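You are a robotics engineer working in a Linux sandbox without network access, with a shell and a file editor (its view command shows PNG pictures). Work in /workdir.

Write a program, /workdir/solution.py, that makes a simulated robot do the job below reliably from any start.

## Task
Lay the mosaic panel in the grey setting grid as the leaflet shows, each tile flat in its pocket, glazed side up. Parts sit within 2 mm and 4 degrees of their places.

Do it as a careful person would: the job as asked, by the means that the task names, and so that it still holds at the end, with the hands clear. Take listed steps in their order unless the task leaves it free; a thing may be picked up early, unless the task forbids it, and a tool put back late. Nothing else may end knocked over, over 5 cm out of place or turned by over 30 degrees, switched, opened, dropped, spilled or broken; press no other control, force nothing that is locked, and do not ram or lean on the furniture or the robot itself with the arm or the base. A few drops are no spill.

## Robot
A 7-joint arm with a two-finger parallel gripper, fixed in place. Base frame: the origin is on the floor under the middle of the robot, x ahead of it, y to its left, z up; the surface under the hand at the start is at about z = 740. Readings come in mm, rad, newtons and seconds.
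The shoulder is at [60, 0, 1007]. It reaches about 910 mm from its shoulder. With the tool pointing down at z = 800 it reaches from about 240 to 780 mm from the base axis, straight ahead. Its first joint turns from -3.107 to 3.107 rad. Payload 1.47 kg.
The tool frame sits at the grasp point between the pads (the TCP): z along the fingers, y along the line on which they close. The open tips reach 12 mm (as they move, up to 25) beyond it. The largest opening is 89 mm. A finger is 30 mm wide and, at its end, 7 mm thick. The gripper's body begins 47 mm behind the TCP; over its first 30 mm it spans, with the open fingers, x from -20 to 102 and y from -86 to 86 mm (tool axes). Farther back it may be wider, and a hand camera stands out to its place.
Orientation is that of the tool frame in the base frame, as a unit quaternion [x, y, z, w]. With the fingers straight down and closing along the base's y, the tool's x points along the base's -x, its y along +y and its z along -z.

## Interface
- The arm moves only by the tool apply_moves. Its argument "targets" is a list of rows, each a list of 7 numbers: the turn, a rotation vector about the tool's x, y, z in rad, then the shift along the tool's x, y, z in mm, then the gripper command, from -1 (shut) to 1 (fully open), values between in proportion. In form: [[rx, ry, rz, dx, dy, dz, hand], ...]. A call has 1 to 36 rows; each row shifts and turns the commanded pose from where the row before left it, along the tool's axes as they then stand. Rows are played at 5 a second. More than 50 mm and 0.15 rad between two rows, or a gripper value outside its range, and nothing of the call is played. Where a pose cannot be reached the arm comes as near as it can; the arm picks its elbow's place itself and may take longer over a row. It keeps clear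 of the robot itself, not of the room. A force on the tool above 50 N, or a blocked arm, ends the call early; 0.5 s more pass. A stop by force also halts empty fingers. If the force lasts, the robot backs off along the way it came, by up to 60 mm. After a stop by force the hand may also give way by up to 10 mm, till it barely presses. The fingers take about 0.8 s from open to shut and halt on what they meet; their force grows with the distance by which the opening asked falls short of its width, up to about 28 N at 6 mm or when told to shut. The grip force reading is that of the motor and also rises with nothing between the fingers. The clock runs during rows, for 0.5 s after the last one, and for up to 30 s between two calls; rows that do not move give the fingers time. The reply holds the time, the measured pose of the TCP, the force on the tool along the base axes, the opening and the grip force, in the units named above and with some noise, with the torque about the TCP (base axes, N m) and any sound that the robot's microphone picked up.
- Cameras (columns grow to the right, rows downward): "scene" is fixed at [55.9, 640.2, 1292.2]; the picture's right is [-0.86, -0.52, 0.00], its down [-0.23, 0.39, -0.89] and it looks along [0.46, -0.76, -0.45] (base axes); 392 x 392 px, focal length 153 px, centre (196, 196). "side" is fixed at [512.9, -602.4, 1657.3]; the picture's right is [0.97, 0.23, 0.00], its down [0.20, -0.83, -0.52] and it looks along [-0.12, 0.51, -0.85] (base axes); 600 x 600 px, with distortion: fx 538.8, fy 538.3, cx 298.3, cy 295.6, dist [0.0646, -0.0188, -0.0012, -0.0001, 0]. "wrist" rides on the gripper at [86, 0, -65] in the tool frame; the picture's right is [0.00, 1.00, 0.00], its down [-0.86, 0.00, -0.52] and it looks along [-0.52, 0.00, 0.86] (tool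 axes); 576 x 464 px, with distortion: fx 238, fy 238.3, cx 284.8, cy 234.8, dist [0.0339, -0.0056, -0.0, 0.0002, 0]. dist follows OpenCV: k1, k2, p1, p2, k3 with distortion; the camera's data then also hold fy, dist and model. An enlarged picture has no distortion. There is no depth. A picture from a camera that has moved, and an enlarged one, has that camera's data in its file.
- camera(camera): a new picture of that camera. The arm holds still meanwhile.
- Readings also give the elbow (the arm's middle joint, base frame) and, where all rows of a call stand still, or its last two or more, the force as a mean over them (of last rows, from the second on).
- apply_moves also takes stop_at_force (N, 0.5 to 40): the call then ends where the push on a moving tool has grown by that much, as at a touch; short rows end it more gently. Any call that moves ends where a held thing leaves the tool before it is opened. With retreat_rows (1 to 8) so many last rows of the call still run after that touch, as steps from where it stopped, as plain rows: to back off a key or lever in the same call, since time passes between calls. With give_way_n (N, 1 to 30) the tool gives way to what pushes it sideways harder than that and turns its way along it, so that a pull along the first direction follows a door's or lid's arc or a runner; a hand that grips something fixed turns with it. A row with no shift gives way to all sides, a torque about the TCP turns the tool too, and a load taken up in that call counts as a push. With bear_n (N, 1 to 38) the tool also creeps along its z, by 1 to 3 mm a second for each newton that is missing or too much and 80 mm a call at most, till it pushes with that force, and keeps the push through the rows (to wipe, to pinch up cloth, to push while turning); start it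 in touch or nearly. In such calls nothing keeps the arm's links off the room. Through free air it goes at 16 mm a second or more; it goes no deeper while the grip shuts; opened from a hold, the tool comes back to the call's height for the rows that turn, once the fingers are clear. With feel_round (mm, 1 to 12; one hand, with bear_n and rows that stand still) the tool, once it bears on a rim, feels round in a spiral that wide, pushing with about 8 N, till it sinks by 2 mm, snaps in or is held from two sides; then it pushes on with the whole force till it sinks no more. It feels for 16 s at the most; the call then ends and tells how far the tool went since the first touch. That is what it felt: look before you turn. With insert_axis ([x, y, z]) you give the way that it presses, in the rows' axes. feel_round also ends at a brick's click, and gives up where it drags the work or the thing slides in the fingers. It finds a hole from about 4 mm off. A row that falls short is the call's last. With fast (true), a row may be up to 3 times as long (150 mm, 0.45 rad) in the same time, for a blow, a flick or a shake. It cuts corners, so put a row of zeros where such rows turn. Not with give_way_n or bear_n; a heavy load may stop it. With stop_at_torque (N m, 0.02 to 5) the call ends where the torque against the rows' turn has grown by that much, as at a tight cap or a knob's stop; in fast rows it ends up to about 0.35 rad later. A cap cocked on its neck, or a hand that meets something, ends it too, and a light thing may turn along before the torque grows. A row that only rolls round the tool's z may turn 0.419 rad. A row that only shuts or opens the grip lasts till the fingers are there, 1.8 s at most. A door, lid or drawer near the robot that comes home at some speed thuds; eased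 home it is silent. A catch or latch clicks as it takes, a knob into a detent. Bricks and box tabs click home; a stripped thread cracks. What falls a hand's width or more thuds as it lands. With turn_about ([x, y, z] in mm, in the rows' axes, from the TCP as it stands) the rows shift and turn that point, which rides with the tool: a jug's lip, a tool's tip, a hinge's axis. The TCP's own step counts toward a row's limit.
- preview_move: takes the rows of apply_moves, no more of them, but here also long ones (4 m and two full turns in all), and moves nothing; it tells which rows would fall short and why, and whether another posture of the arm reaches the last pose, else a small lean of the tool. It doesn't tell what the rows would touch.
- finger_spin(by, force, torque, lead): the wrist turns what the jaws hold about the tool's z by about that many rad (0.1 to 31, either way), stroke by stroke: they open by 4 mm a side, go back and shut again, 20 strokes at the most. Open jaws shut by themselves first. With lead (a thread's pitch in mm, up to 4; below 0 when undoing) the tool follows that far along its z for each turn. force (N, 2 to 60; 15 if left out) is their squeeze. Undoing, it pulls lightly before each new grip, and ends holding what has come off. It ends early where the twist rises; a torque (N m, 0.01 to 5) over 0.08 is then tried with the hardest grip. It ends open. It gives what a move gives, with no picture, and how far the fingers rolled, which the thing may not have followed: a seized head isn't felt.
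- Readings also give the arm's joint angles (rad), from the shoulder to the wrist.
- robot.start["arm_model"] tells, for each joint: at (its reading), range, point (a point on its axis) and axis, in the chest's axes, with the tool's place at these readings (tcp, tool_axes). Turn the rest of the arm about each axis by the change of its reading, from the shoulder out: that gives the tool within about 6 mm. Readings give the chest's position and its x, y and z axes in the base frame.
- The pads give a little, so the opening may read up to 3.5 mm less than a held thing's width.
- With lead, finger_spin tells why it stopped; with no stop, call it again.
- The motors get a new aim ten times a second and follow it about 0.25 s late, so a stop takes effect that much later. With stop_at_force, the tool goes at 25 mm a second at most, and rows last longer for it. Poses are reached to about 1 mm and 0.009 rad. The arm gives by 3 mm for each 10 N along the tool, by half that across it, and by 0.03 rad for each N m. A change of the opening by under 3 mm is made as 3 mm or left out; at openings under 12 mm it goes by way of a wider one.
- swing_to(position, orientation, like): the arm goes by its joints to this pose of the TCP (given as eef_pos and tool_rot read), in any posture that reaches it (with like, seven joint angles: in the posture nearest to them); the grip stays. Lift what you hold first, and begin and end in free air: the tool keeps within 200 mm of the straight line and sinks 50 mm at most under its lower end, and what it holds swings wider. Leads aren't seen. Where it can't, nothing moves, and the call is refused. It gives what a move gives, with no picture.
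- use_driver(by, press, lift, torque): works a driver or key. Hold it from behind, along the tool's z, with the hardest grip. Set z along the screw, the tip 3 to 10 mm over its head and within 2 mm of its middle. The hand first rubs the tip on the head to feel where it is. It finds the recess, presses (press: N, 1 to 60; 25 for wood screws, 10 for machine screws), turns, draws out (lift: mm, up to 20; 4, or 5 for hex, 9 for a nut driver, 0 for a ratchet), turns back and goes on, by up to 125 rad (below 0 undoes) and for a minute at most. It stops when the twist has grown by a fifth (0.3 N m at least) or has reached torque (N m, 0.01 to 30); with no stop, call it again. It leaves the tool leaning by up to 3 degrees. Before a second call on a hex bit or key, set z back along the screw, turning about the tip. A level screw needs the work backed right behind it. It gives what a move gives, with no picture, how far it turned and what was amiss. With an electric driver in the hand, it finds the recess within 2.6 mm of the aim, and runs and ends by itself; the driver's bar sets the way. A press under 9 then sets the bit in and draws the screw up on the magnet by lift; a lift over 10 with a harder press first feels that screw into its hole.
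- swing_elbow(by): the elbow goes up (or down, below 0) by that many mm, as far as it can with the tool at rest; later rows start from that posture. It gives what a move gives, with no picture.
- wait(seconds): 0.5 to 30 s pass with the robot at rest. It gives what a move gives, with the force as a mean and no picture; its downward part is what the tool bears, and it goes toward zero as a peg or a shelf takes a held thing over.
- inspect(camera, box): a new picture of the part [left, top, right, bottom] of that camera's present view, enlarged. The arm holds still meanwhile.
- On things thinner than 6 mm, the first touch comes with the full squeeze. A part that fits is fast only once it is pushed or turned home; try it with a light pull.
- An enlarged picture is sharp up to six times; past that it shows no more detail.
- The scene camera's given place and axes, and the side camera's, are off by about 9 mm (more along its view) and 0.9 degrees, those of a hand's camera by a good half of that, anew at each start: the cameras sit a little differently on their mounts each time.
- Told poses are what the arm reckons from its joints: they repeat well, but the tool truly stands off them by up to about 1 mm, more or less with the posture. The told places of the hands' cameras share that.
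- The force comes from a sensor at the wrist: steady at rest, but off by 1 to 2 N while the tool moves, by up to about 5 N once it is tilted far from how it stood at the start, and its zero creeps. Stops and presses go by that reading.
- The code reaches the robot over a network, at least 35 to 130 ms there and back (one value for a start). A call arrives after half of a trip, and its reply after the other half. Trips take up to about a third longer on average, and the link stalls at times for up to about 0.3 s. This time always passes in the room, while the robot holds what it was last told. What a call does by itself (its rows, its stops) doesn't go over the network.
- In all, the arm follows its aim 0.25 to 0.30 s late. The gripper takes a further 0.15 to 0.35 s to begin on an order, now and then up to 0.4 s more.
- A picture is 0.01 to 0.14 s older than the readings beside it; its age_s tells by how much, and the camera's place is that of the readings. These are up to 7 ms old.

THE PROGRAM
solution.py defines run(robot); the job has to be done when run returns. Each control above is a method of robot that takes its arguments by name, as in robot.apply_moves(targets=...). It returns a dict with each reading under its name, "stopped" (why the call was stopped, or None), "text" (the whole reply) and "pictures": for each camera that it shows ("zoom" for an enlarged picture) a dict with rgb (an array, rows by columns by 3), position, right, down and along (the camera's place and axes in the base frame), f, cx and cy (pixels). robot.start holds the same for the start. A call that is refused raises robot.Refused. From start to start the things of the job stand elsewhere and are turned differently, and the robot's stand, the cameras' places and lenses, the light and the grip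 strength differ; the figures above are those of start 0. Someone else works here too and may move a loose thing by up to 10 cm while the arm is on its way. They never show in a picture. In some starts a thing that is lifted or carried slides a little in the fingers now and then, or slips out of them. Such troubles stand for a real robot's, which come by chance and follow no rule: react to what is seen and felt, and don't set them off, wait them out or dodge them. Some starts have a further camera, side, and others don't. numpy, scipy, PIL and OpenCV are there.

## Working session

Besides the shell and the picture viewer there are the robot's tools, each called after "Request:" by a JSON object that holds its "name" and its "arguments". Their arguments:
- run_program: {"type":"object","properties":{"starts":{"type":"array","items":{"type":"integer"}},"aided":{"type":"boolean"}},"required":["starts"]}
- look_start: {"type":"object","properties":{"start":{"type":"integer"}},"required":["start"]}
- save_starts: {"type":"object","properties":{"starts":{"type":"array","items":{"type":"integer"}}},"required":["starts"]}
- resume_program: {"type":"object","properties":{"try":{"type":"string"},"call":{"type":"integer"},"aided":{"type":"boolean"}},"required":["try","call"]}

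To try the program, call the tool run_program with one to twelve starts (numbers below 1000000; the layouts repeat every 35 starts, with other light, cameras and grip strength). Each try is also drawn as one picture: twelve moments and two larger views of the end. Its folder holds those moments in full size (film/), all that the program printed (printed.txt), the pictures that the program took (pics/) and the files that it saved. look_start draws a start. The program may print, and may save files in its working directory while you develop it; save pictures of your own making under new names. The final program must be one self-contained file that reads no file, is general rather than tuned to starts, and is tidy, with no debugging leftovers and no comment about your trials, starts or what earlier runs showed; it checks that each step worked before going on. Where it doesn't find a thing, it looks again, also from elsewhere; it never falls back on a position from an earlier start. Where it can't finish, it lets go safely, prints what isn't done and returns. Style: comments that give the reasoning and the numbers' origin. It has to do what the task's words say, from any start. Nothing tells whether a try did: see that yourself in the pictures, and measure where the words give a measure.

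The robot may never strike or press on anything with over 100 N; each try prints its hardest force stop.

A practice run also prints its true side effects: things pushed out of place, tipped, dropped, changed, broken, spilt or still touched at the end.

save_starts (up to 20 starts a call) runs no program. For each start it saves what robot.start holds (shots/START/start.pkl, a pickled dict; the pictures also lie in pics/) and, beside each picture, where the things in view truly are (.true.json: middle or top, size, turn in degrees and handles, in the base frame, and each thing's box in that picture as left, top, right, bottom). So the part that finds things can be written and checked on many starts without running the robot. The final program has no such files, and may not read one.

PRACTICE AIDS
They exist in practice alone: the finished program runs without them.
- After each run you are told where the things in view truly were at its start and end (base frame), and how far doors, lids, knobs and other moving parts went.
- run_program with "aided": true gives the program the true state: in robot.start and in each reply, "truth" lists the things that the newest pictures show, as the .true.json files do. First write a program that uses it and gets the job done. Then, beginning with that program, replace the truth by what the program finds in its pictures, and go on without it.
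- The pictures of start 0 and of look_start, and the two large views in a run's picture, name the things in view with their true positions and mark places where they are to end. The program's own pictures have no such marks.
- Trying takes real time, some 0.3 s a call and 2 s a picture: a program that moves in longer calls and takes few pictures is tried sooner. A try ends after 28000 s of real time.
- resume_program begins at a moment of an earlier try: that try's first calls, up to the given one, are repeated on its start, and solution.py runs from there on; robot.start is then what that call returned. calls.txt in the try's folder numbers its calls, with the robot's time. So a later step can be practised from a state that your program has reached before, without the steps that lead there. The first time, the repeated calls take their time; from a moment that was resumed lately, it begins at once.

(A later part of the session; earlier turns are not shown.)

Request:
{"name": "run_program", "arguments": {"starts": [47,48,49,50,52,53,54,55,71,74,51,62]}}

```text
start 47: the program ran to its end; ended at 718 s after 502 calls; force stops 1, the hardest at 50 N; side effects: none; picture: runs/013_start47/film.png
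truly, at the start (base frame, mm): green border strip middle [563.0, -48.0, 746.0], turned -82.0 degrees; white half tile middle [525.0, -323.0, 746.0], turned 154.0 degrees; green border strip middle [291.0, 350.0, 746.0], turned 22.0 degrees; yellow half tile middle [386.0, -188.0, 746.0], turned 86.0 degrees; white square tile middle [485.0, 371.0, 746.0], turned -3.0 degrees; grey half tile middle [467.0, -149.0, 746.0], turned -77.0 degrees; blue half tile middle [357.0, 411.0, 746.0], turned 10.0 degrees; grey half tile middle [308.0, -78.0, 746.0], turned 52.0 degrees; blue square tile middle [691.0, -193.0, 746.0], turned -102.0 degrees; yellow square tile middle [458.0, -231.0, 746.0], turned 116.0 degrees; yellow square tile middle [269.0, 204.0, 746.0], turned -138.0 degrees; blue square tile middle [545.0, 244.0, 746.0], turned 124.0 degrees; grey half tile middle [719.0, 478.0, 746.0], turned 106.0 degrees; blue half tile middle [528.0, 454.0, 746.0], turned 61.0 degrees; grey half tile middle [593.0, 579.0, 746.0], turned 7.0 degrees; white square tile middle [413.0, -63.0, 746.0], turned -13.0 degrees
truly, at the end (base frame, mm): green border strip middle [480.0, 72.0, 758.0], turned -90.0 degrees; white half tile middle [350.0, 150.0, 758.0], turned -90.0 degrees; green border strip middle [350.0, 228.0, 758.0], turned 90.0 degrees; yellow half tile middle [389.0, 33.0, 758.0], turned -180.0 degrees; white square tile middle [441.0, 228.0, 758.0], turned 0.0 degrees; grey half tile middle [441.0, 85.0, 758.0], turned 0.0 degrees; blue half tile middle [454.0, 124.0, 758.0], turned -90.0 degrees; grey half tile middle [454.0, 176.0, 758.0], turned 90.0 degrees; blue square tile middle [389.0, 254.0, 758.0], turned -90.0 degrees; yellow square tile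 middle [415.0, 124.0, 758.0], turned 179.0 degrees; yellow square tile middle [416.0, 176.0, 758.0], turned 180.0 degrees; blue square tile middle [441.0, 46.0, 758.0], turned 90.0 degrees; grey half tile middle [376.0, 124.0, 758.0], turned 90.0 degrees; blue half tile middle [376.0, 176.0, 758.0], turned 90.0 degrees; grey half tile middle [389.0, 215.0, 758.0], turned 0.0 degrees; white square tile middle [389.0, 72.0, 758.0], turned 0.0 degrees
All 20 tiles lie flat in their pockets.

start 48: the program ran to its end; ended at 776 s after 530 calls; force stops 0; side effects: none; picture: runs/013_start48/film.png
truly, at the start (base frame, mm): green border strip middle [724.0, -160.0, 746.0], turned -11.0 degrees; white half tile middle [300.0, 59.0, 746.0], turned -97.0 degrees; green border strip middle [514.0, 438.0, 746.0], turned -152.0 degrees; yellow half tile middle [296.0, -28.0, 746.0], turned -76.0 degrees; white square tile middle [301.0, 369.0, 746.0], turned 122.0 degrees; grey half tile middle [445.0, -215.0, 746.0], turned 132.0 degrees; blue half tile middle [545.0, 256.0, 746.0], turned -34.0 degrees; grey half tile middle [299.0, 178.0, 746.0], turned -89.0 degrees; blue square tile middle [457.0, -63.0, 746.0], turned -21.0 degrees; yellow square tile middle [624.0, -164.0, 746.0], turned 4.0 degrees; yellow square tile middle [459.0, 536.0, 746.0], turned 59.0 degrees; blue square tile middle [598.0, 562.0, 746.0], turned -166.0 degrees; grey half tile middle [422.0, 618.0, 746.0], turned -17.0 degrees; blue half tile middle [623.0, 405.0, 746.0], turned 178.0 degrees; grey half tile middle [307.0, 503.0, 746.0], turned -158.0 degrees; white square tile middle [360.0, -259.0, 746.0], turned 7.0 degrees
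truly, at the end (base frame, mm): green border strip middle [351.0, 228.0, 758.0], turned 90.0 degrees; white half tile middle [350.0, 150.0, 758.0], turned -90.0 degrees; green border strip middle [350.0, 72.0, 758.0], turned 90.0 degrees; yellow half tile middle [389.0, 33.0, 758.0], turned 0.0 degrees; white square tile middle [389.0, 72.0, 758.0], turned 90.0 degrees; grey half tile middle [441.0, 85.0, 758.0], turned 180.0 degrees; blue half tile middle [455.0, 124.0, 758.0], turned -90.0 degrees; grey half tile middle [454.0, 176.0, 758.0], turned -90.0 degrees; blue square tile middle [441.0, 46.0, 758.0], turned 0.0 degrees; yellow square tile middle [415.0, 176.0, 758.0], turned 90.0 degrees; yellow square tile middle [415.0, 123.0, 758.0], turned 0.0 degrees; blue square tile middle [389.0, 254.0, 758.0], turned 180.0 degrees; grey half tile middle [376.0, 124.0, 758.0], turned -89.0 degrees; blue half tile middle [376.0, 176.0, 758.0], turned 90.0 degrees; grey half tile middle [389.0, 215.0, 758.0], turned -180.0 degrees; white square tile middle [441.0, 227.0, 758.0], turned 90.0 degrees
All 20 tiles lie flat in their pockets.

start 49: the program ran to its end; ended at 47 s after 38 calls; force stops 0; side effects: none; picture: runs/013_start49/film.png
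truly, at the start (base frame, mm): green border strip middle [392.0, -486.0, 746.0], turned 74.0 degrees; white half tile middle [754.0, -397.0, 746.0], turned -111.0 degrees; green border strip middle [466.0, 91.0, 746.0], turned -147.0 degrees; yellow half tile middle [344.0, -192.0, 746.0], turned 172.0 degrees; white square tile middle [679.0, 365.0, 746.0], turned -28.0 degrees; grey half tile middle [530.0, -573.0, 746.0], turned 110.0 degrees; blue half tile middle [321.0, 18.0, 746.0], turned 42.0 degrees; grey half tile middle [479.0, -379.0, 746.0], turned -169.0 degrees; blue square tile middle [480.0, -285.0, 746.0], turned 9.0 degrees; yellow square tile middle [522.0, -452.0, 746.0], turned 168.0 degrees; yellow square tile middle [408.0, 282.0, 746.0], turned 15.0 degrees; blue square tile middle [613.0, 114.0, 746.0], turned -145.0 degrees; grey half tile middle [333.0, 80.0, 746.0], turned -22.0 degrees; blue half tile middle [625.0, -45.0, 746.0], turned 100.0 degrees; grey half tile middle [414.0, 169.0, 746.0], turned -15.0 degrees; white square tile middle [317.0, -452.0, 746.0], turned -139.0 degrees
truly, at the end (base frame, mm): green border strip middle [392.0, -486.0, 746.0], turned 74.0 degrees; white half tile middle [754.0, -397.0, 746.0], turned -111.0 degrees; green border strip middle [466.0, 91.0, 746.0], turned -147.0 degrees; yellow half tile middle [344.0, -192.0, 746.0], turned 172.0 degrees; white square tile middle [679.0, 365.0, 746.0], turned -28.0 degrees; grey half tile middle [530.0, -573.0, 746.0], turned 110.0 degrees; blue half tile middle [321.0, 18.0, 746.0], turned 42.0 degrees; grey half tile middle [479.0, -379.0, 746.0], turned -169.0 degrees; blue square tile middle [480.0, -285.0, 746.0], turned 9.0 degrees;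 yellow square tile middle [522.0, -452.0, 746.0], turned 168.0 degrees; yellow square tile middle [408.0, 282.0, 746.0], turned 15.0 degrees; blue square tile middle [613.0, 114.0, 746.0], turned -145.0 degrees; grey half tile middle [333.0, 80.0, 746.0], turned -22.0 degrees; blue half tile middle [625.0, -45.0, 746.0], turned 100.0 degrees; grey half tile middle [414.0, 169.0, 746.0], turned -15.0 degrees; white square tile middle [317.0, -452.0, 746.0], turned -139.0 degrees
Stopped: the pockets' floor wasn't felt where it should be
Not laid: the green 101 x 23 tile at column 1, row 1; the white 49 x 23 tile at column 5, row 1; the green 101 x 23 tile at column 7, row 1; the yellow 49 x 23 tile at column 1, row 2; the white 49 x 49 tile at column 2, row 2; the grey 49 x 23 tile at column 4, row 2; the blue 49 x 23 tile at column 6, row 2; the grey 49 x 23 tile at column 8, row 2; the blue 49 x 49 tile at column 9, row 2; the yellow 49 x 49 tile at column 4, row 3; the yellow 49 x 49 tile at column 6, row 3; the blue 49 x 49 tile at column 1, row 4; the grey 49 x 23 tile at column 3, row 4; the blue 49 x 23 tile at column 4, row 5; the grey 49 x 23 tile at column 6, row 5; the white 49 x 49 tile at column 8, row 4; the yellow 49 x 23 tile at column 10, row 4; the green 101 x 23 tile at column 1, row 6; the white 49 x 23 tile at column 5, row 6; the green 101 x 23 tile at column 7, row 6

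start 50: the program ran to its end; ended at 808 s after 568 calls; force stops 1, the hardest at 50 N; side effects: none; picture: runs/013_start50/film.png
truly, at the start (base frame, mm): green border strip middle [650.0, -318.0, 746.0], turned -122.0 degrees; white half tile middle [324.0, -312.0, 746.0], turned 29.0 degrees; green border strip middle [558.0, 180.0, 746.0], turned -83.0 degrees; yellow half tile middle [249.0, -305.0, 746.0], turned -152.0 degrees; white square tile middle [321.0, 146.0, 746.0], turned 128.0 degrees; grey half tile middle [406.0, -361.0, 746.0], turned 49.0 degrees; blue half tile middle [499.0, 369.0, 746.0], turned -164.0 degrees; grey half tile middle [562.0, -89.0, 746.0], turned 71.0 degrees; blue square tile middle [265.0, -57.0, 746.0], turned 171.0 degrees; yellow square tile middle [264.0, -177.0, 746.0], turned 53.0 degrees; yellow square tile middle [573.0, 60.0, 746.0], turned -160.0 degrees; blue square tile middle [556.0, 278.0, 746.0], turned 97.0 degrees; grey half tile middle [445.0, 150.0, 746.0], turned -21.0 degrees; blue half tile middle [395.0, 306.0, 746.0], turned -176.0 degrees; grey half tile middle [335.0, 238.0, 746.0], turned -40.0 degrees; white square tile middle [700.0, -438.0, 746.0], turned -118.0 degrees
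truly, at the end (base frame, mm): green border strip middle [350.0, 28.0, 758.0], turned -90.0 degrees; white half tile middle [350.0, -50.0, 758.0], turned 90.0 degrees; green border strip middle [480.0, -129.0, 758.0], turned -90.0 degrees; yellow half tile middle [441.0, 67.0, 758.0], turned 180.0 degrees; white square tile middle [441.0, 28.0, 758.0], turned 90.0 degrees; grey half tile middle [376.0, -76.0, 758.0], turned 90.0 degrees; blue half tile middle [376.0, -24.0, 758.0], turned 90.0 degrees; grey half tile middle [441.0, -115.0, 758.0], turned 0.0 degrees; blue square tile middle [441.0, -154.0, 758.0], turned -180.0 degrees; yellow square tile middle [415.0, -25.0, 758.0], turned 90.0 degrees; yellow square tile middle [415.0, -76.0, 758.0], turned 180.0 degrees; blue square tile middle [389.0, 54.0, 758.0], turned 90.0 degrees; grey half tile middle [454.0, -24.0, 758.0], turned -90.0 degrees; blue half tile middle [454.0, -76.0, 758.0], turned 90.0 degrees; grey half tile middle [389.0, 15.0, 758.0], turned 0.0 degrees; white square tile middle [388.0, -128.0, 758.0], turned -90.0 degrees
All 20 tiles lie flat in their pockets.

start 52: the program ran to its end; ended at 819 s after 578 calls; force stops 3, the hardest at 50 N; side effects: none; picture: runs/013_start52/film.png
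truly, at the start (base frame, mm): green border strip middle [541.0, -84.0, 746.0], turned 97.0 degrees; white half tile middle [540.0, -318.0, 746.0], turned -127.0 degrees; green border strip middle [480.0, 251.0, 746.0], turned -57.0 degrees; yellow half tile middle [702.0, -257.0, 746.0], turned 177.0 degrees; white square tile middle [598.0, 301.0, 746.0], turned 94.0 degrees; grey half tile middle [448.0, -220.0, 746.0], turned 140.0 degrees; blue half tile middle [360.0, 359.0, 746.0], turned -38.0 degrees; grey half tile middle [275.0, 23.0, 746.0], turned 104.0 degrees; blue square tile middle [291.0, -199.0, 746.0], turned 73.0 degrees; yellow square tile middle [374.0, -158.0, 746.0], turned -157.0 degrees; yellow square tile middle [408.0, 432.0, 746.0], turned 94.0 degrees; blue square tile middle [346.0, 272.0, 746.0], turned 3.0 degrees; grey half tile middle [312.0, 478.0, 746.0], turned -143.0 degrees; blue half tile middle [562.0, 83.0, 746.0], turned 174.0 degrees; grey half tile middle [281.0, 283.0, 746.0], turned -79.0 degrees; white square tile middle [420.0, -307.0, 746.0], turned -132.0 degrees
truly, at the end (base frame, mm): green border strip middle [480.0, 128.0, 758.0], turned 90.0 degrees; white half tile middle [350.0, 50.0, 758.0], turned -90.0 degrees; green border strip middle [480.0, -28.0, 758.0], turned -90.0 degrees; yellow half tile middle [389.0, -67.0, 758.0], turned -179.0 degrees; white square tile middle [441.0, 128.0, 758.0], turned 90.0 degrees; grey half tile middle [376.0, 24.0, 758.0], turned 90.0 degrees; blue half tile middle [377.0, 76.0, 758.0], turned -90.0 degrees; grey half tile middle [454.0, 76.0, 758.0], turned 90.0 degrees; blue square tile middle [441.0, -54.0, 758.0], turned 90.0 degrees; yellow square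 tile middle [415.0, 76.0, 758.0], turned -91.0 degrees; yellow square tile middle [415.0, 24.0, 758.0], turned -90.0 degrees; blue square tile middle [389.0, 154.0, 758.0], turned 0.0 degrees; grey half tile middle [389.0, 115.0, 758.0], turned -180.0 degrees; blue half tile middle [454.0, 24.0, 758.0], turned 90.0 degrees; grey half tile middle [441.0, -15.0, 758.0], turned -180.0 degrees; white square tile middle [389.0, -28.0, 758.0], turned -90.0 degrees
All 20 tiles lie flat in their pockets.

start 53: the program ran to its end; ended at 657 s after 470 calls; force stops 0; side effects: none; picture: runs/013_start53/film.png
truly, at the start (base frame, mm): green border strip middle [764.0, 303.0, 746.0], turned 174.0 degrees; white half tile middle [384.0, 145.0, 746.0], turned 12.0 degrees; green border strip middle [345.0, 627.0, 746.0], turned -129.0 degrees; yellow half tile middle [315.0, 205.0, 746.0], turned -128.0 degrees; white square tile middle [183.0, 516.0, 746.0], turned 118.0 degrees; grey half tile middle [548.0, 194.0, 746.0], turned -156.0 degrees; blue half tile middle [281.0, 516.0, 746.0], turned 64.0 degrees; grey half tile middle [495.0, 43.0, 746.0], turned 3.0 degrees; blue square tile middle [655.0, 184.0, 746.0], turned -156.0 degrees; yellow square tile middle [703.0, 22.0, 746.0], turned -132.0 degrees; yellow square tile middle [75.0, 523.0, 746.0], turned 49.0 degrees; blue square tile middle [258.0, 653.0, 746.0], turned -165.0 degrees; grey half tile middle [169.0, 673.0, 746.0], turned -144.0 degrees; blue half tile middle [242.0, 299.0, 746.0], turned 13.0 degrees; grey half tile middle [261.0, 432.0, 746.0], turned 15.0 degrees; white square tile middle [564.0, 93.0, 746.0], turned 93.0 degrees
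truly, at the end (base frame, mm): green border strip middle [299.0, 338.0, 758.0], turned 135.0 degrees; white half tile middle [353.0, 284.0, 758.0], turned -45.0 degrees; green border strip middle [409.0, 229.0, 758.0], turned 135.0 degrees; yellow half tile middle [464.0, 227.0, 758.0], turned -135.0 degrees; white square tile middle [363.0, 403.0, 758.0], turned 135.0 degrees; grey half tile middle [464.0, 301.0, 758.0], turned -135.0 degrees; blue half tile middle [353.0, 320.0, 758.0], turned 135.0 degrees; grey half tile middle [391.0, 283.0, 758.0], turned -44.0 degrees; blue square tile middle [491.0, 274.0, 758.0], turned -135.0 degrees; yellow square tile middle [381.0, 347.0, 758.0], turned -45.0 degrees; yellow square tile middle [417.0, 311.0, 758.0], turned 45.0 degrees; blue square tile middle [307.0, 384.0, 758.0], turned 135.0 degrees; grey half tile middle [335.0, 357.0, 758.0], turned -134.0 degrees; blue half tile middle [445.0, 338.0, 758.0], turned -45.0 degrees; grey half tile middle [408.0, 375.0, 758.0], turned -45.0 degrees; white square tile middle [436.0, 256.0, 758.0], turned 135.0 degrees
All 20 tiles lie flat in their pockets.

start 54: the program ran to its end; ended at 723 s after 532 calls; force stops 0; side effects: none; picture: runs/013_start54/film.png
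truly, at the start (base frame, mm): green border strip middle [742.0, -153.0, 746.0], turned 89.0 degrees; white half tile middle [405.0, 16.0, 746.0], turned 134.0 degrees; green border strip middle [709.0, 188.0, 746.0], turned 139.0 degrees; yellow half tile middle [672.0, -229.0, 746.0], turned -72.0 degrees; white square tile middle [483.0, 233.0, 746.0], turned 107.0 degrees; grey half tile middle [457.0, -263.0, 746.0], turned -49.0 degrees; blue half tile middle [664.0, 511.0, 746.0], turned -171.0 degrees; grey half tile middle [622.0, -352.0, 746.0], turned 101.0 degrees; blue square tile middle [484.0, -166.0, 746.0], turned 90.0 degrees; yellow square tile middle [623.0, -458.0, 746.0], turned 121.0 degrees; yellow square tile middle [586.0, 242.0, 746.0], turned -11.0 degrees; blue square tile middle [437.0, 132.0, 746.0], turned 114.0 degrees; grey half tile middle [794.0, 380.0, 746.0], turned -96.0 degrees; blue half tile middle [539.0, 334.0, 746.0], turned -88.0 degrees; grey half tile middle [480.0, 307.0, 746.0], turned 33.0 degrees; white square tile middle [738.0, 12.0, 746.0], turned -161.0 degrees
truly, at the end (base frame, mm): green border strip middle [630.0, -28.0, 758.0], turned 90.0 degrees; white half tile middle [630.0, 50.0, 758.0], turned 90.0 degrees; green border strip middle [500.0, 128.0, 758.0], turned 90.0 degrees; yellow half tile middle [591.0, 167.0, 758.0], turned -1.0 degrees; white square tile middle [591.0, 128.0, 758.0], turned 90.0 degrees; grey half tile middle [591.0, -16.0, 758.0], turned 0.0 degrees; blue half tile middle [526.0, 76.0, 758.0], turned 90.0 degrees; grey half tile middle [539.0, 115.0, 758.0], turned -179.0 degrees; blue square tile middle [591.0, -54.0, 758.0], turned 90.0 degrees; yellow square tile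 middle [565.0, 24.0, 758.0], turned -180.0 degrees; yellow square tile middle [565.0, 76.0, 758.0], turned 0.0 degrees; blue square tile middle [539.0, 154.0, 758.0], turned 89.0 degrees; grey half tile middle [526.0, 24.0, 758.0], turned -90.0 degrees; blue half tile middle [604.0, 24.0, 758.0], turned -90.0 degrees; grey half tile middle [604.0, 76.0, 758.0], turned 90.0 degrees; white square tile middle [539.0, -29.0, 758.0], turned 180.0 degrees
All 20 tiles lie flat in their pockets.

start 55: the program ran to its end; ended at 43 s after 38 calls; force stops 0; side effects: none; picture: runs/013_start55/film.png
truly, at the start (base frame, mm): green border strip middle [648.0, -285.0, 746.0], turned -117.0 degrees; white half tile middle [298.0, -383.0, 746.0], turned -71.0 degrees; green border strip middle [689.0, 374.0, 746.0], turned -66.0 degrees; yellow half tile middle [443.0, -245.0, 746.0], turned 99.0 degrees; white square tile middle [337.0, 318.0, 746.0], turned -117.0 degrees; grey half tile middle [622.0, -429.0, 746.0], turned 29.0 degrees; blue half tile middle [348.0, 187.0, 746.0], turned 141.0 degrees; grey half tile middle [347.0, -228.0, 746.0], turned -35.0 degrees; blue square tile middle [454.0, -357.0, 746.0], turned 76.0 degrees; yellow square tile middle [548.0, -224.0, 746.0], turned 8.0 degrees; yellow square tile middle [564.0, 154.0, 746.0], turned -122.0 degrees; blue square tile middle [338.0, 50.0, 746.0], turned -174.0 degrees; grey half tile middle [571.0, 246.0, 746.0], turned -34.0 degrees; blue half tile middle [450.0, 409.0, 746.0], turned -109.0 degrees; grey half tile middle [429.0, 214.0, 746.0], turned -81.0 degrees; white square tile middle [315.0, -62.0, 746.0], turned 179.0 degrees
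truly, at the end (base frame, mm): green border strip middle [648.0, -285.0, 746.0], turned -117.0 degrees; white half tile middle [298.0, -383.0, 746.0], turned -71.0 degrees; green border strip middle [689.0, 374.0, 746.0], turned -66.0 degrees; yellow half tile middle [443.0, -245.0, 746.0], turned 99.0 degrees; white square tile middle [337.0, 318.0, 746.0], turned -117.0 degrees; grey half tile middle [622.0, -429.0, 746.0], turned 29.0 degrees; blue half tile middle [348.0, 187.0, 746.0], turned 141.0 degrees; grey half tile middle [347.0, -228.0, 746.0], turned -35.0 degrees; blue square tile middle [454.0, -357.0, 746.0], turned 76.0 degrees; yellow square tile middle [548.0, -224.0, 746.0], turned 8.0 degrees; yellow square tile middle [564.0, 154.0, 746.0], turned -122.0 degrees; blue square tile middle [338.0, 50.0, 746.0], turned -174.0 degrees; grey half tile middle [571.0, 246.0, 746.0], turned -34.0 degrees; blue half tile middle [450.0, 409.0, 746.0], turned -109.0 degrees; grey half tile middle [429.0, 214.0, 746.0], turned -81.0 degrees; white square tile middle [315.0, -62.0, 746.0], turned 179.0 degrees
Stopped: the pockets' floor wasn't felt where it should be
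Not laid: the green 101 x 23 tile at column 1, row 1; the white 49 x 23 tile at column 5, row 1; the green 101 x 23 tile at column 7, row 1; the yellow 49 x 23 tile at column 1, row 2; the white 49 x 49 tile at column 2, row 2; the grey 49 x 23 tile at column 4, row 2; the blue 49 x 23 tile at column 6, row 2; the grey 49 x 23 tile at column 8, row 2; the blue 49 x 49 tile at column 9, row 2; the yellow 49 x 49 tile at column 4, row 3; the yellow 49 x 49 tile at column 6, row 3; the blue 49 x 49 tile at column 1, row 4; the grey 49 x 23 tile at column 3, row 4; the blue 49 x 23 tile at column 4, row 5; the grey 49 x 23 tile at column 6, row 5; the white 49 x 49 tile at column 8, row 4; the yellow 49 x 23 tile at column 10, row 4; the green 101 x 23 tile at column 1, row 6; the white 49 x 23 tile at column 5, row 6; the green 101 x 23 tile at column 7, row 6

start 71: the program ran to its end; ended at 1061 s after 760 calls; force stops 12, the hardest at 50 N; side effects: none; picture: runs/013_start71/film.png
truly, at the start (base frame, mm): green border strip middle [854.0, 153.0, 746.0], turned -17.0 degrees; white half tile middle [383.0, 180.0, 746.0], turned -44.0 degrees; green border strip middle [377.0, 523.0, 746.0], turned 157.0 degrees; yellow half tile middle [638.0, 13.0, 746.0], turned -30.0 degrees; white square tile middle [216.0, 446.0, 746.0], turned -116.0 degrees; grey half tile middle [745.0, -97.0, 746.0], turned 63.0 degrees; blue half tile middle [291.0, 360.0, 746.0], turned 79.0 degrees; grey half tile middle [764.0, 76.0, 746.0], turned -123.0 degrees; blue square tile middle [853.0, 20.0, 746.0], turned 136.0 degrees; yellow square tile middle [625.0, -74.0, 746.0], turned -27.0 degrees; yellow square tile middle [511.0, 404.0, 746.0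], turned -30.0 degrees; blue square tile middle [423.0, 605.0, 746.0], turned -61.0 degrees; grey half tile middle [196.0, 316.0, 746.0], turned -100.0 degrees; blue half tile middle [291.0, 219.0, 746.0], turned -65.0 degrees; grey half tile middle [276.0, 516.0, 746.0], turned -157.0 degrees; white square tile middle [546.0, -10.0, 746.0], turned -157.0 degrees
truly, at the end (base frame, mm): green border strip middle [479.0, 157.0, 758.0], turned -45.0 degrees; white half tile middle [516.0, 305.0, 758.0], turned -45.0 degrees; green border strip middle [571.0, 249.0, 758.0], turned 135.0 degrees; yellow half tile middle [406.0, 360.0, 758.0], turned 45.0 degrees; white square tile middle [434.0, 332.0, 758.0], turned -135.0 degrees; grey half tile middle [406.0, 286.0, 758.0], turned 45.0 degrees; blue half tile middle [516.0, 267.0, 758.0], turned 136.0 degrees; grey half tile middle [461.0, 213.0, 758.0], turned -45.0 degrees; blue square tile middle [562.0, 204.0, 758.0], turned 135.0 degrees; yellow square tile middle [489.0, 240.0, 758.0], turned 45.0 degrees; yellow square tile middle [452.0, 277.0, 758.0], turned -45.0 degrees; blue square tile middle [378.0, 314.0, 758.0], turned -45.0 degrees; grey half tile middle [480.0, 304.0, 758.0], turned -45.0 degrees; blue half tile middle [424.0, 249.0, 758.0], turned -45.0 degrees; grey half tile middle [535.0, 231.0, 758.0], turned -135.0 degrees; white square tile middle [507.0, 185.0, 758.0], turned -45.0 degrees
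All 20 tiles lie flat in their pockets.

start 74: the program ran to its end; ended at 796 s after 576 calls; force stops 0; side effects: none; picture: runs/013_start74/film.png
truly, at the start (base frame, mm): green border strip middle [468.0, 109.0, 746.0], turned 169.0 degrees; white half tile middle [768.0, 298.0, 746.0], turned 93.0 degrees; green border strip middle [451.0, 454.0, 746.0], turned 137.0 degrees; yellow half tile middle [584.0, 158.0, 746.0], turned -107.0 degrees; white square tile middle [274.0, 423.0, 746.0], turned -30.0 degrees; grey half tile middle [781.0, -1.0, 746.0], turned -131.0 degrees; blue half tile middle [101.0, 432.0, 746.0], turned -178.0 degrees; grey half tile middle [573.0, -63.0, 746.0], turned -131.0 degrees; blue square tile middle [591.0, 70.0, 746.0], turned 117.0 degrees; yellow square tile middle [783.0, 143.0, 746.0], turned 64.0 degrees; yellow square tile middle [162.0, 375.0, 746.0], turned -145.0 degrees; blue square tile middle [305.0, 248.0, 746.0], turned 45.0 degrees; grey half tile middle [97.0, 612.0, 746.0], turned 101.0 degrees; blue half tile middle [348.0, 167.0, 746.0], turned -127.0 degrees; grey half tile middle [229.0, 279.0, 746.0], turned 18.0 degrees; white square tile middle [827.0, 354.0, 746.0], turned -177.0 degrees
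truly, at the end (base frame, mm): green border strip middle [468.0, 109.0, 746.0], turned 169.0 degrees; white half tile middle [768.0, 298.0, 746.0], turned 93.0 degrees; green border strip middle [536.0, 284.0, 758.0], turned 135.0 degrees; yellow half tile middle [370.0, 395.0, 758.0], turned -135.0 degrees; white square tile middle [398.0, 367.0, 758.0], turned -45.0 degrees; grey half tile middle [426.0, 247.0, 758.0], turned -45.0 degrees; blue half tile middle [389.0, 284.0, 758.0], turned 134.0 degrees; grey half tile middle [499.0, 266.0, 758.0], turned -135.0 degrees; blue square tile middle [343.0, 349.0, 758.0], turned 136.0 degrees; yellow square tile middle [453.0, 275.0, 758.0], turned 45.0 degrees; yellow square tile middle [416.0, 312.0, 758.0], turned -135.0 degrees; blue square tile middle [527.0, 238.0, 758.0], turned 135.0 degrees; grey half tile middle [370.0, 321.0, 758.0], turned 45.0 degrees; blue half tile middle [481.0, 303.0, 758.0], turned -45.0 degrees; grey half tile middle [444.0, 340.0, 758.0], turned -45.0 degrees; white square tile middle [827.0, 354.0, 746.0], turned -177.0 degrees
Stopped: step 5 of the leaflet couldn't be finished
Not laid: the white 49 x 49 tile at column 8, row 4; the green 101 x 23 tile at column 1, row 6; the white 49 x 23 tile at column 5, row 6; the green 101 x 23 tile at column 7, row 6

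start 51: the program ran to its end; ended at 734 s after 489 calls; force stops 0; side effects: none; picture: runs/013_start51/film.png
truly, at the start (base frame, mm): green border strip middle [474.0, -214.0, 746.0], turned 6.0 degrees; white half tile middle [514.0, -409.0, 746.0], turned 96.0 degrees; green border strip middle [704.0, 213.0, 746.0], turned -89.0 degrees; yellow half tile middle [475.0, -288.0, 746.0], turned -38.0 degrees; white square tile middle [523.0, 173.0, 746.0], turned -35.0 degrees; grey half tile middle [452.0, -367.0, 746.0], turned -99.0 degrees; blue half tile middle [442.0, 192.0, 746.0], turned 12.0 degrees; grey half tile middle [580.0, -222.0, 746.0], turned 3.0 degrees; blue square tile middle [555.0, -334.0, 746.0], turned -109.0 degrees; yellow square tile middle [841.0, -360.0, 746.0], turned -156.0 degrees; yellow square tile middle [632.0, 370.0, 746.0], turned 139.0 degrees; blue square tile middle [766.0, 432.0, 746.0], turned 86.0 degrees; grey half tile middle [816.0, 340.0, 746.0], turned 107.0 degrees; blue half tile middle [717.0, 72.0, 746.0], turned 73.0 degrees; grey half tile middle [435.0, 94.0, 746.0], turned 126.0 degrees; white square tile middle [597.0, -483.0, 746.0], turned -72.0 degrees
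truly, at the end (base frame, mm): green border strip middle [474.0, -214.0, 746.0], turned 6.0 degrees; white half tile middle [514.0, -409.0, 746.0], turned 96.0 degrees; green border strip middle [630.0, -128.0, 758.0], turned -90.0 degrees; yellow half tile middle [591.0, 67.0, 758.0], turned 0.0 degrees; white square tile middle [591.0, 28.0, 758.0], turned -180.0 degrees; grey half tile middle [452.0, -367.0, 746.0], turned -99.0 degrees; blue half tile middle [442.0, 192.0, 746.0], turned 12.0 degrees; grey half tile middle [591.0, -115.0, 758.0], turned 0.0 degrees; blue square tile middle [591.0, -154.0, 758.0], turned -90.0 degrees; yellow square tile middle [841.0, -360.0, 746.0], turned -156.0 degrees; yellow square tile middle [565.0, -24.0, 758.0], turned 90.0 degrees; blue square tile middle [766.0, 432.0, 746.0], turned 86.0 degrees; grey half tile middle [816.0, 340.0, 746.0], turned 107.0 degrees; blue half tile middle [604.0, -77.0, 758.0], turned 90.0 degrees; grey half tile middle [604.0, -24.0, 758.0], turned 90.0 degrees; white square tile middle [597.0, -483.0, 746.0], turned -72.0 degrees
Stopped: step 4 of the leaflet couldn't be finished
Not laid: the yellow 49 x 49 tile at column 6, row 3; the blue 49 x 49 tile at column 1, row 4; the grey 49 x 23 tile at column 3, row 4; the blue 49 x 23 tile at column 4, row 5; the grey 49 x 23 tile at column 6, row 5; the white 49 x 49 tile at column 8, row 4; the yellow 49 x 23 tile at column 10, row 4; the green 101 x 23 tile at column 1, row 6; the white 49 x 23 tile at column 5, row 6; the green 101 x 23 tile at column 7, row 6

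start 62: the program ran to its end; ended at 220 s after 155 calls; force stops 0; side effects: none; picture: runs/013_start62/film.png
truly, at the start (base frame, mm): green border strip middle [662.0, 223.0, 746.0], turned 95.0 degrees; white half tile middle [763.0, 105.0, 746.0], turned -152.0 degrees; green border strip middle [451.0, 667.0, 746.0], turned 47.0 degrees; yellow half tile middle [442.0, 101.0, 746.0], turned 148.0 degrees; white square tile middle [196.0, 615.0, 746.0], turned 135.0 degrees; grey half tile middle [648.0, 97.0, 746.0], turned -58.0 degrees; blue half tile middle [355.0, 146.0, 746.0], turned -87.0 degrees; grey half tile middle [803.0, 226.0, 746.0], turned 75.0 degrees; blue square tile middle [598.0, 155.0, 746.0], turned -127.0 degrees; yellow square tile middle [827.0, 161.0, 746.0], turned 43.0 degrees; yellow square tile middle [234.0, 324.0, 746.0], turned 162.0 degrees; blue square tile middle [170.0, 372.0, 746.0], turned 56.0 degrees; grey half tile middle [135.0, 657.0, 746.0], turned 148.0 degrees; blue half tile middle [299.0, 209.0, 746.0], turned -89.0 degrees; grey half tile middle [71.0, 443.0, 746.0], turned 0.0 degrees; white square tile middle [585.0, -66.0, 746.0], turned 175.0 degrees
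truly, at the end (base frame, mm): green border strip middle [662.0, 223.0, 746.0], turned 95.0 degrees; white half tile middle [763.0, 105.0, 746.0], turned -152.0 degrees; green border strip middle [451.0, 667.0, 746.0], turned 47.0 degrees; yellow half tile middle [442.0, 101.0, 746.0], turned 148.0 degrees; white square tile middle [196.0, 615.0, 746.0], turned 135.0 degrees; grey half tile middle [648.0, 97.0, 746.0], turned -58.0 degrees; blue half tile middle [355.0, 146.0, 746.0], turned -87.0 degrees; grey half tile middle [803.0, 226.0, 746.0], turned 75.0 degrees; blue square tile middle [598.0, 155.0, 746.0], turned -127.0 degrees; yellow square tile middle [827.0, 161.0, 746.0], turned 43.0 degrees; yellow square tile middle [234.0, 324.0, 746.0], turned 162.0 degrees; blue square tile middle [170.0, 372.0, 746.0], turned 56.0 degrees; grey half tile middle [135.0, 657.0, 746.0], turned 148.0 degrees; blue half tile middle [299.0, 209.0, 746.0], turned -89.0 degrees; grey half tile middle [71.0, 443.0, 746.0], turned 0.0 degrees; white square tile middle [585.0, -66.0, 746.0], turned 175.0 degrees
Stopped: a tile slipped from the fingers and couldn't be retrieved
Not laid: the white 49 x 23 tile at column 5, row 1; the green 101 x 23 tile at column 7, row 1; the yellow 49 x 23 tile at column 1, row 2; the white 49 x 49 tile at column 2, row 2; the grey 49 x 23 tile at column 4, row 2; the blue 49 x 23 tile at column 6, row 2; the grey 49 x 23 tile at column 8, row 2; the blue 49 x 49 tile at column 9, row 2; the yellow 49 x 49 tile at column 4, row 3; the yellow 49 x 49 tile at column 6, row 3; the blue 49 x 49 tile at column 1, row 4; the grey 49 x 23 tile at column 3, row 4; the blue 49 x 23 tile at column 4, row 5; the grey 49 x 23 tile at column 6, row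 5; the white 49 x 49 tile at column 8, row 4; the yellow 49 x 23 tile at column 10, row 4; the green 101 x 23 tile at column 1, row 6; the white 49 x 23 tile at column 5, row 6; the green 101 x 23 tile at column 7, row 6
```

```bash
cd /workdir; ls runs | tail -20; wc -l dev/*.py; cat dev/build.sh
```

```text
012_start39
012_start40
012_start41
012_start42
012_start43
012_start44
012_start45
012_start46
013_start47
013_start48
013_start49
013_start50
013_start51
013_start52
013_start53
013_start54
013_start55
013_start62
013_start71
013_start74
    20 dev/base.py
    13 dev/cam.py
    21 dev/col.py
   112 dev/core.py
    22 dev/lay.py
  1456 dev/lib.py
    17 dev/m2.py
    16 dev/m3.py
    20 dev/mont.py
    10 dev/ov.py
   321 dev/p1_base.py
   469 dev/p2_see.py
   128 dev/p3_arm.py
   538 dev/p4_job.py
   111 dev/p9_dev.py
    35 dev/replay.py
    71 dev/ribs.py
    16 dev/show.py
    14 dev/stat1.py
    11 dev/stat2.py
    21 dev/t1.py
     9 dev/t2.py
    26 dev/t3.py
    22 dev/t4.py
    12 dev/t5.py
    18 dev/t6.py
    10 dev/t7.py
     9 dev/t8.py
    15 dev/t9.py
    52 dev/x_survey.py
    19 dev/x_veer.py
  3634 total
#!/bin/sh
cd /workdir
cat dev/p1_base.py dev/p2_see.py dev/p3_arm.py dev/p4_job.py > dev/lib.py
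if [ "$1" = final ]; then cp dev/lib.py solution.py; else cat dev/lib.py dev/p9_dev.py $1 > solution.py; fi
python3 -m py_compile solution.py && wc -l dev/lib.py
```

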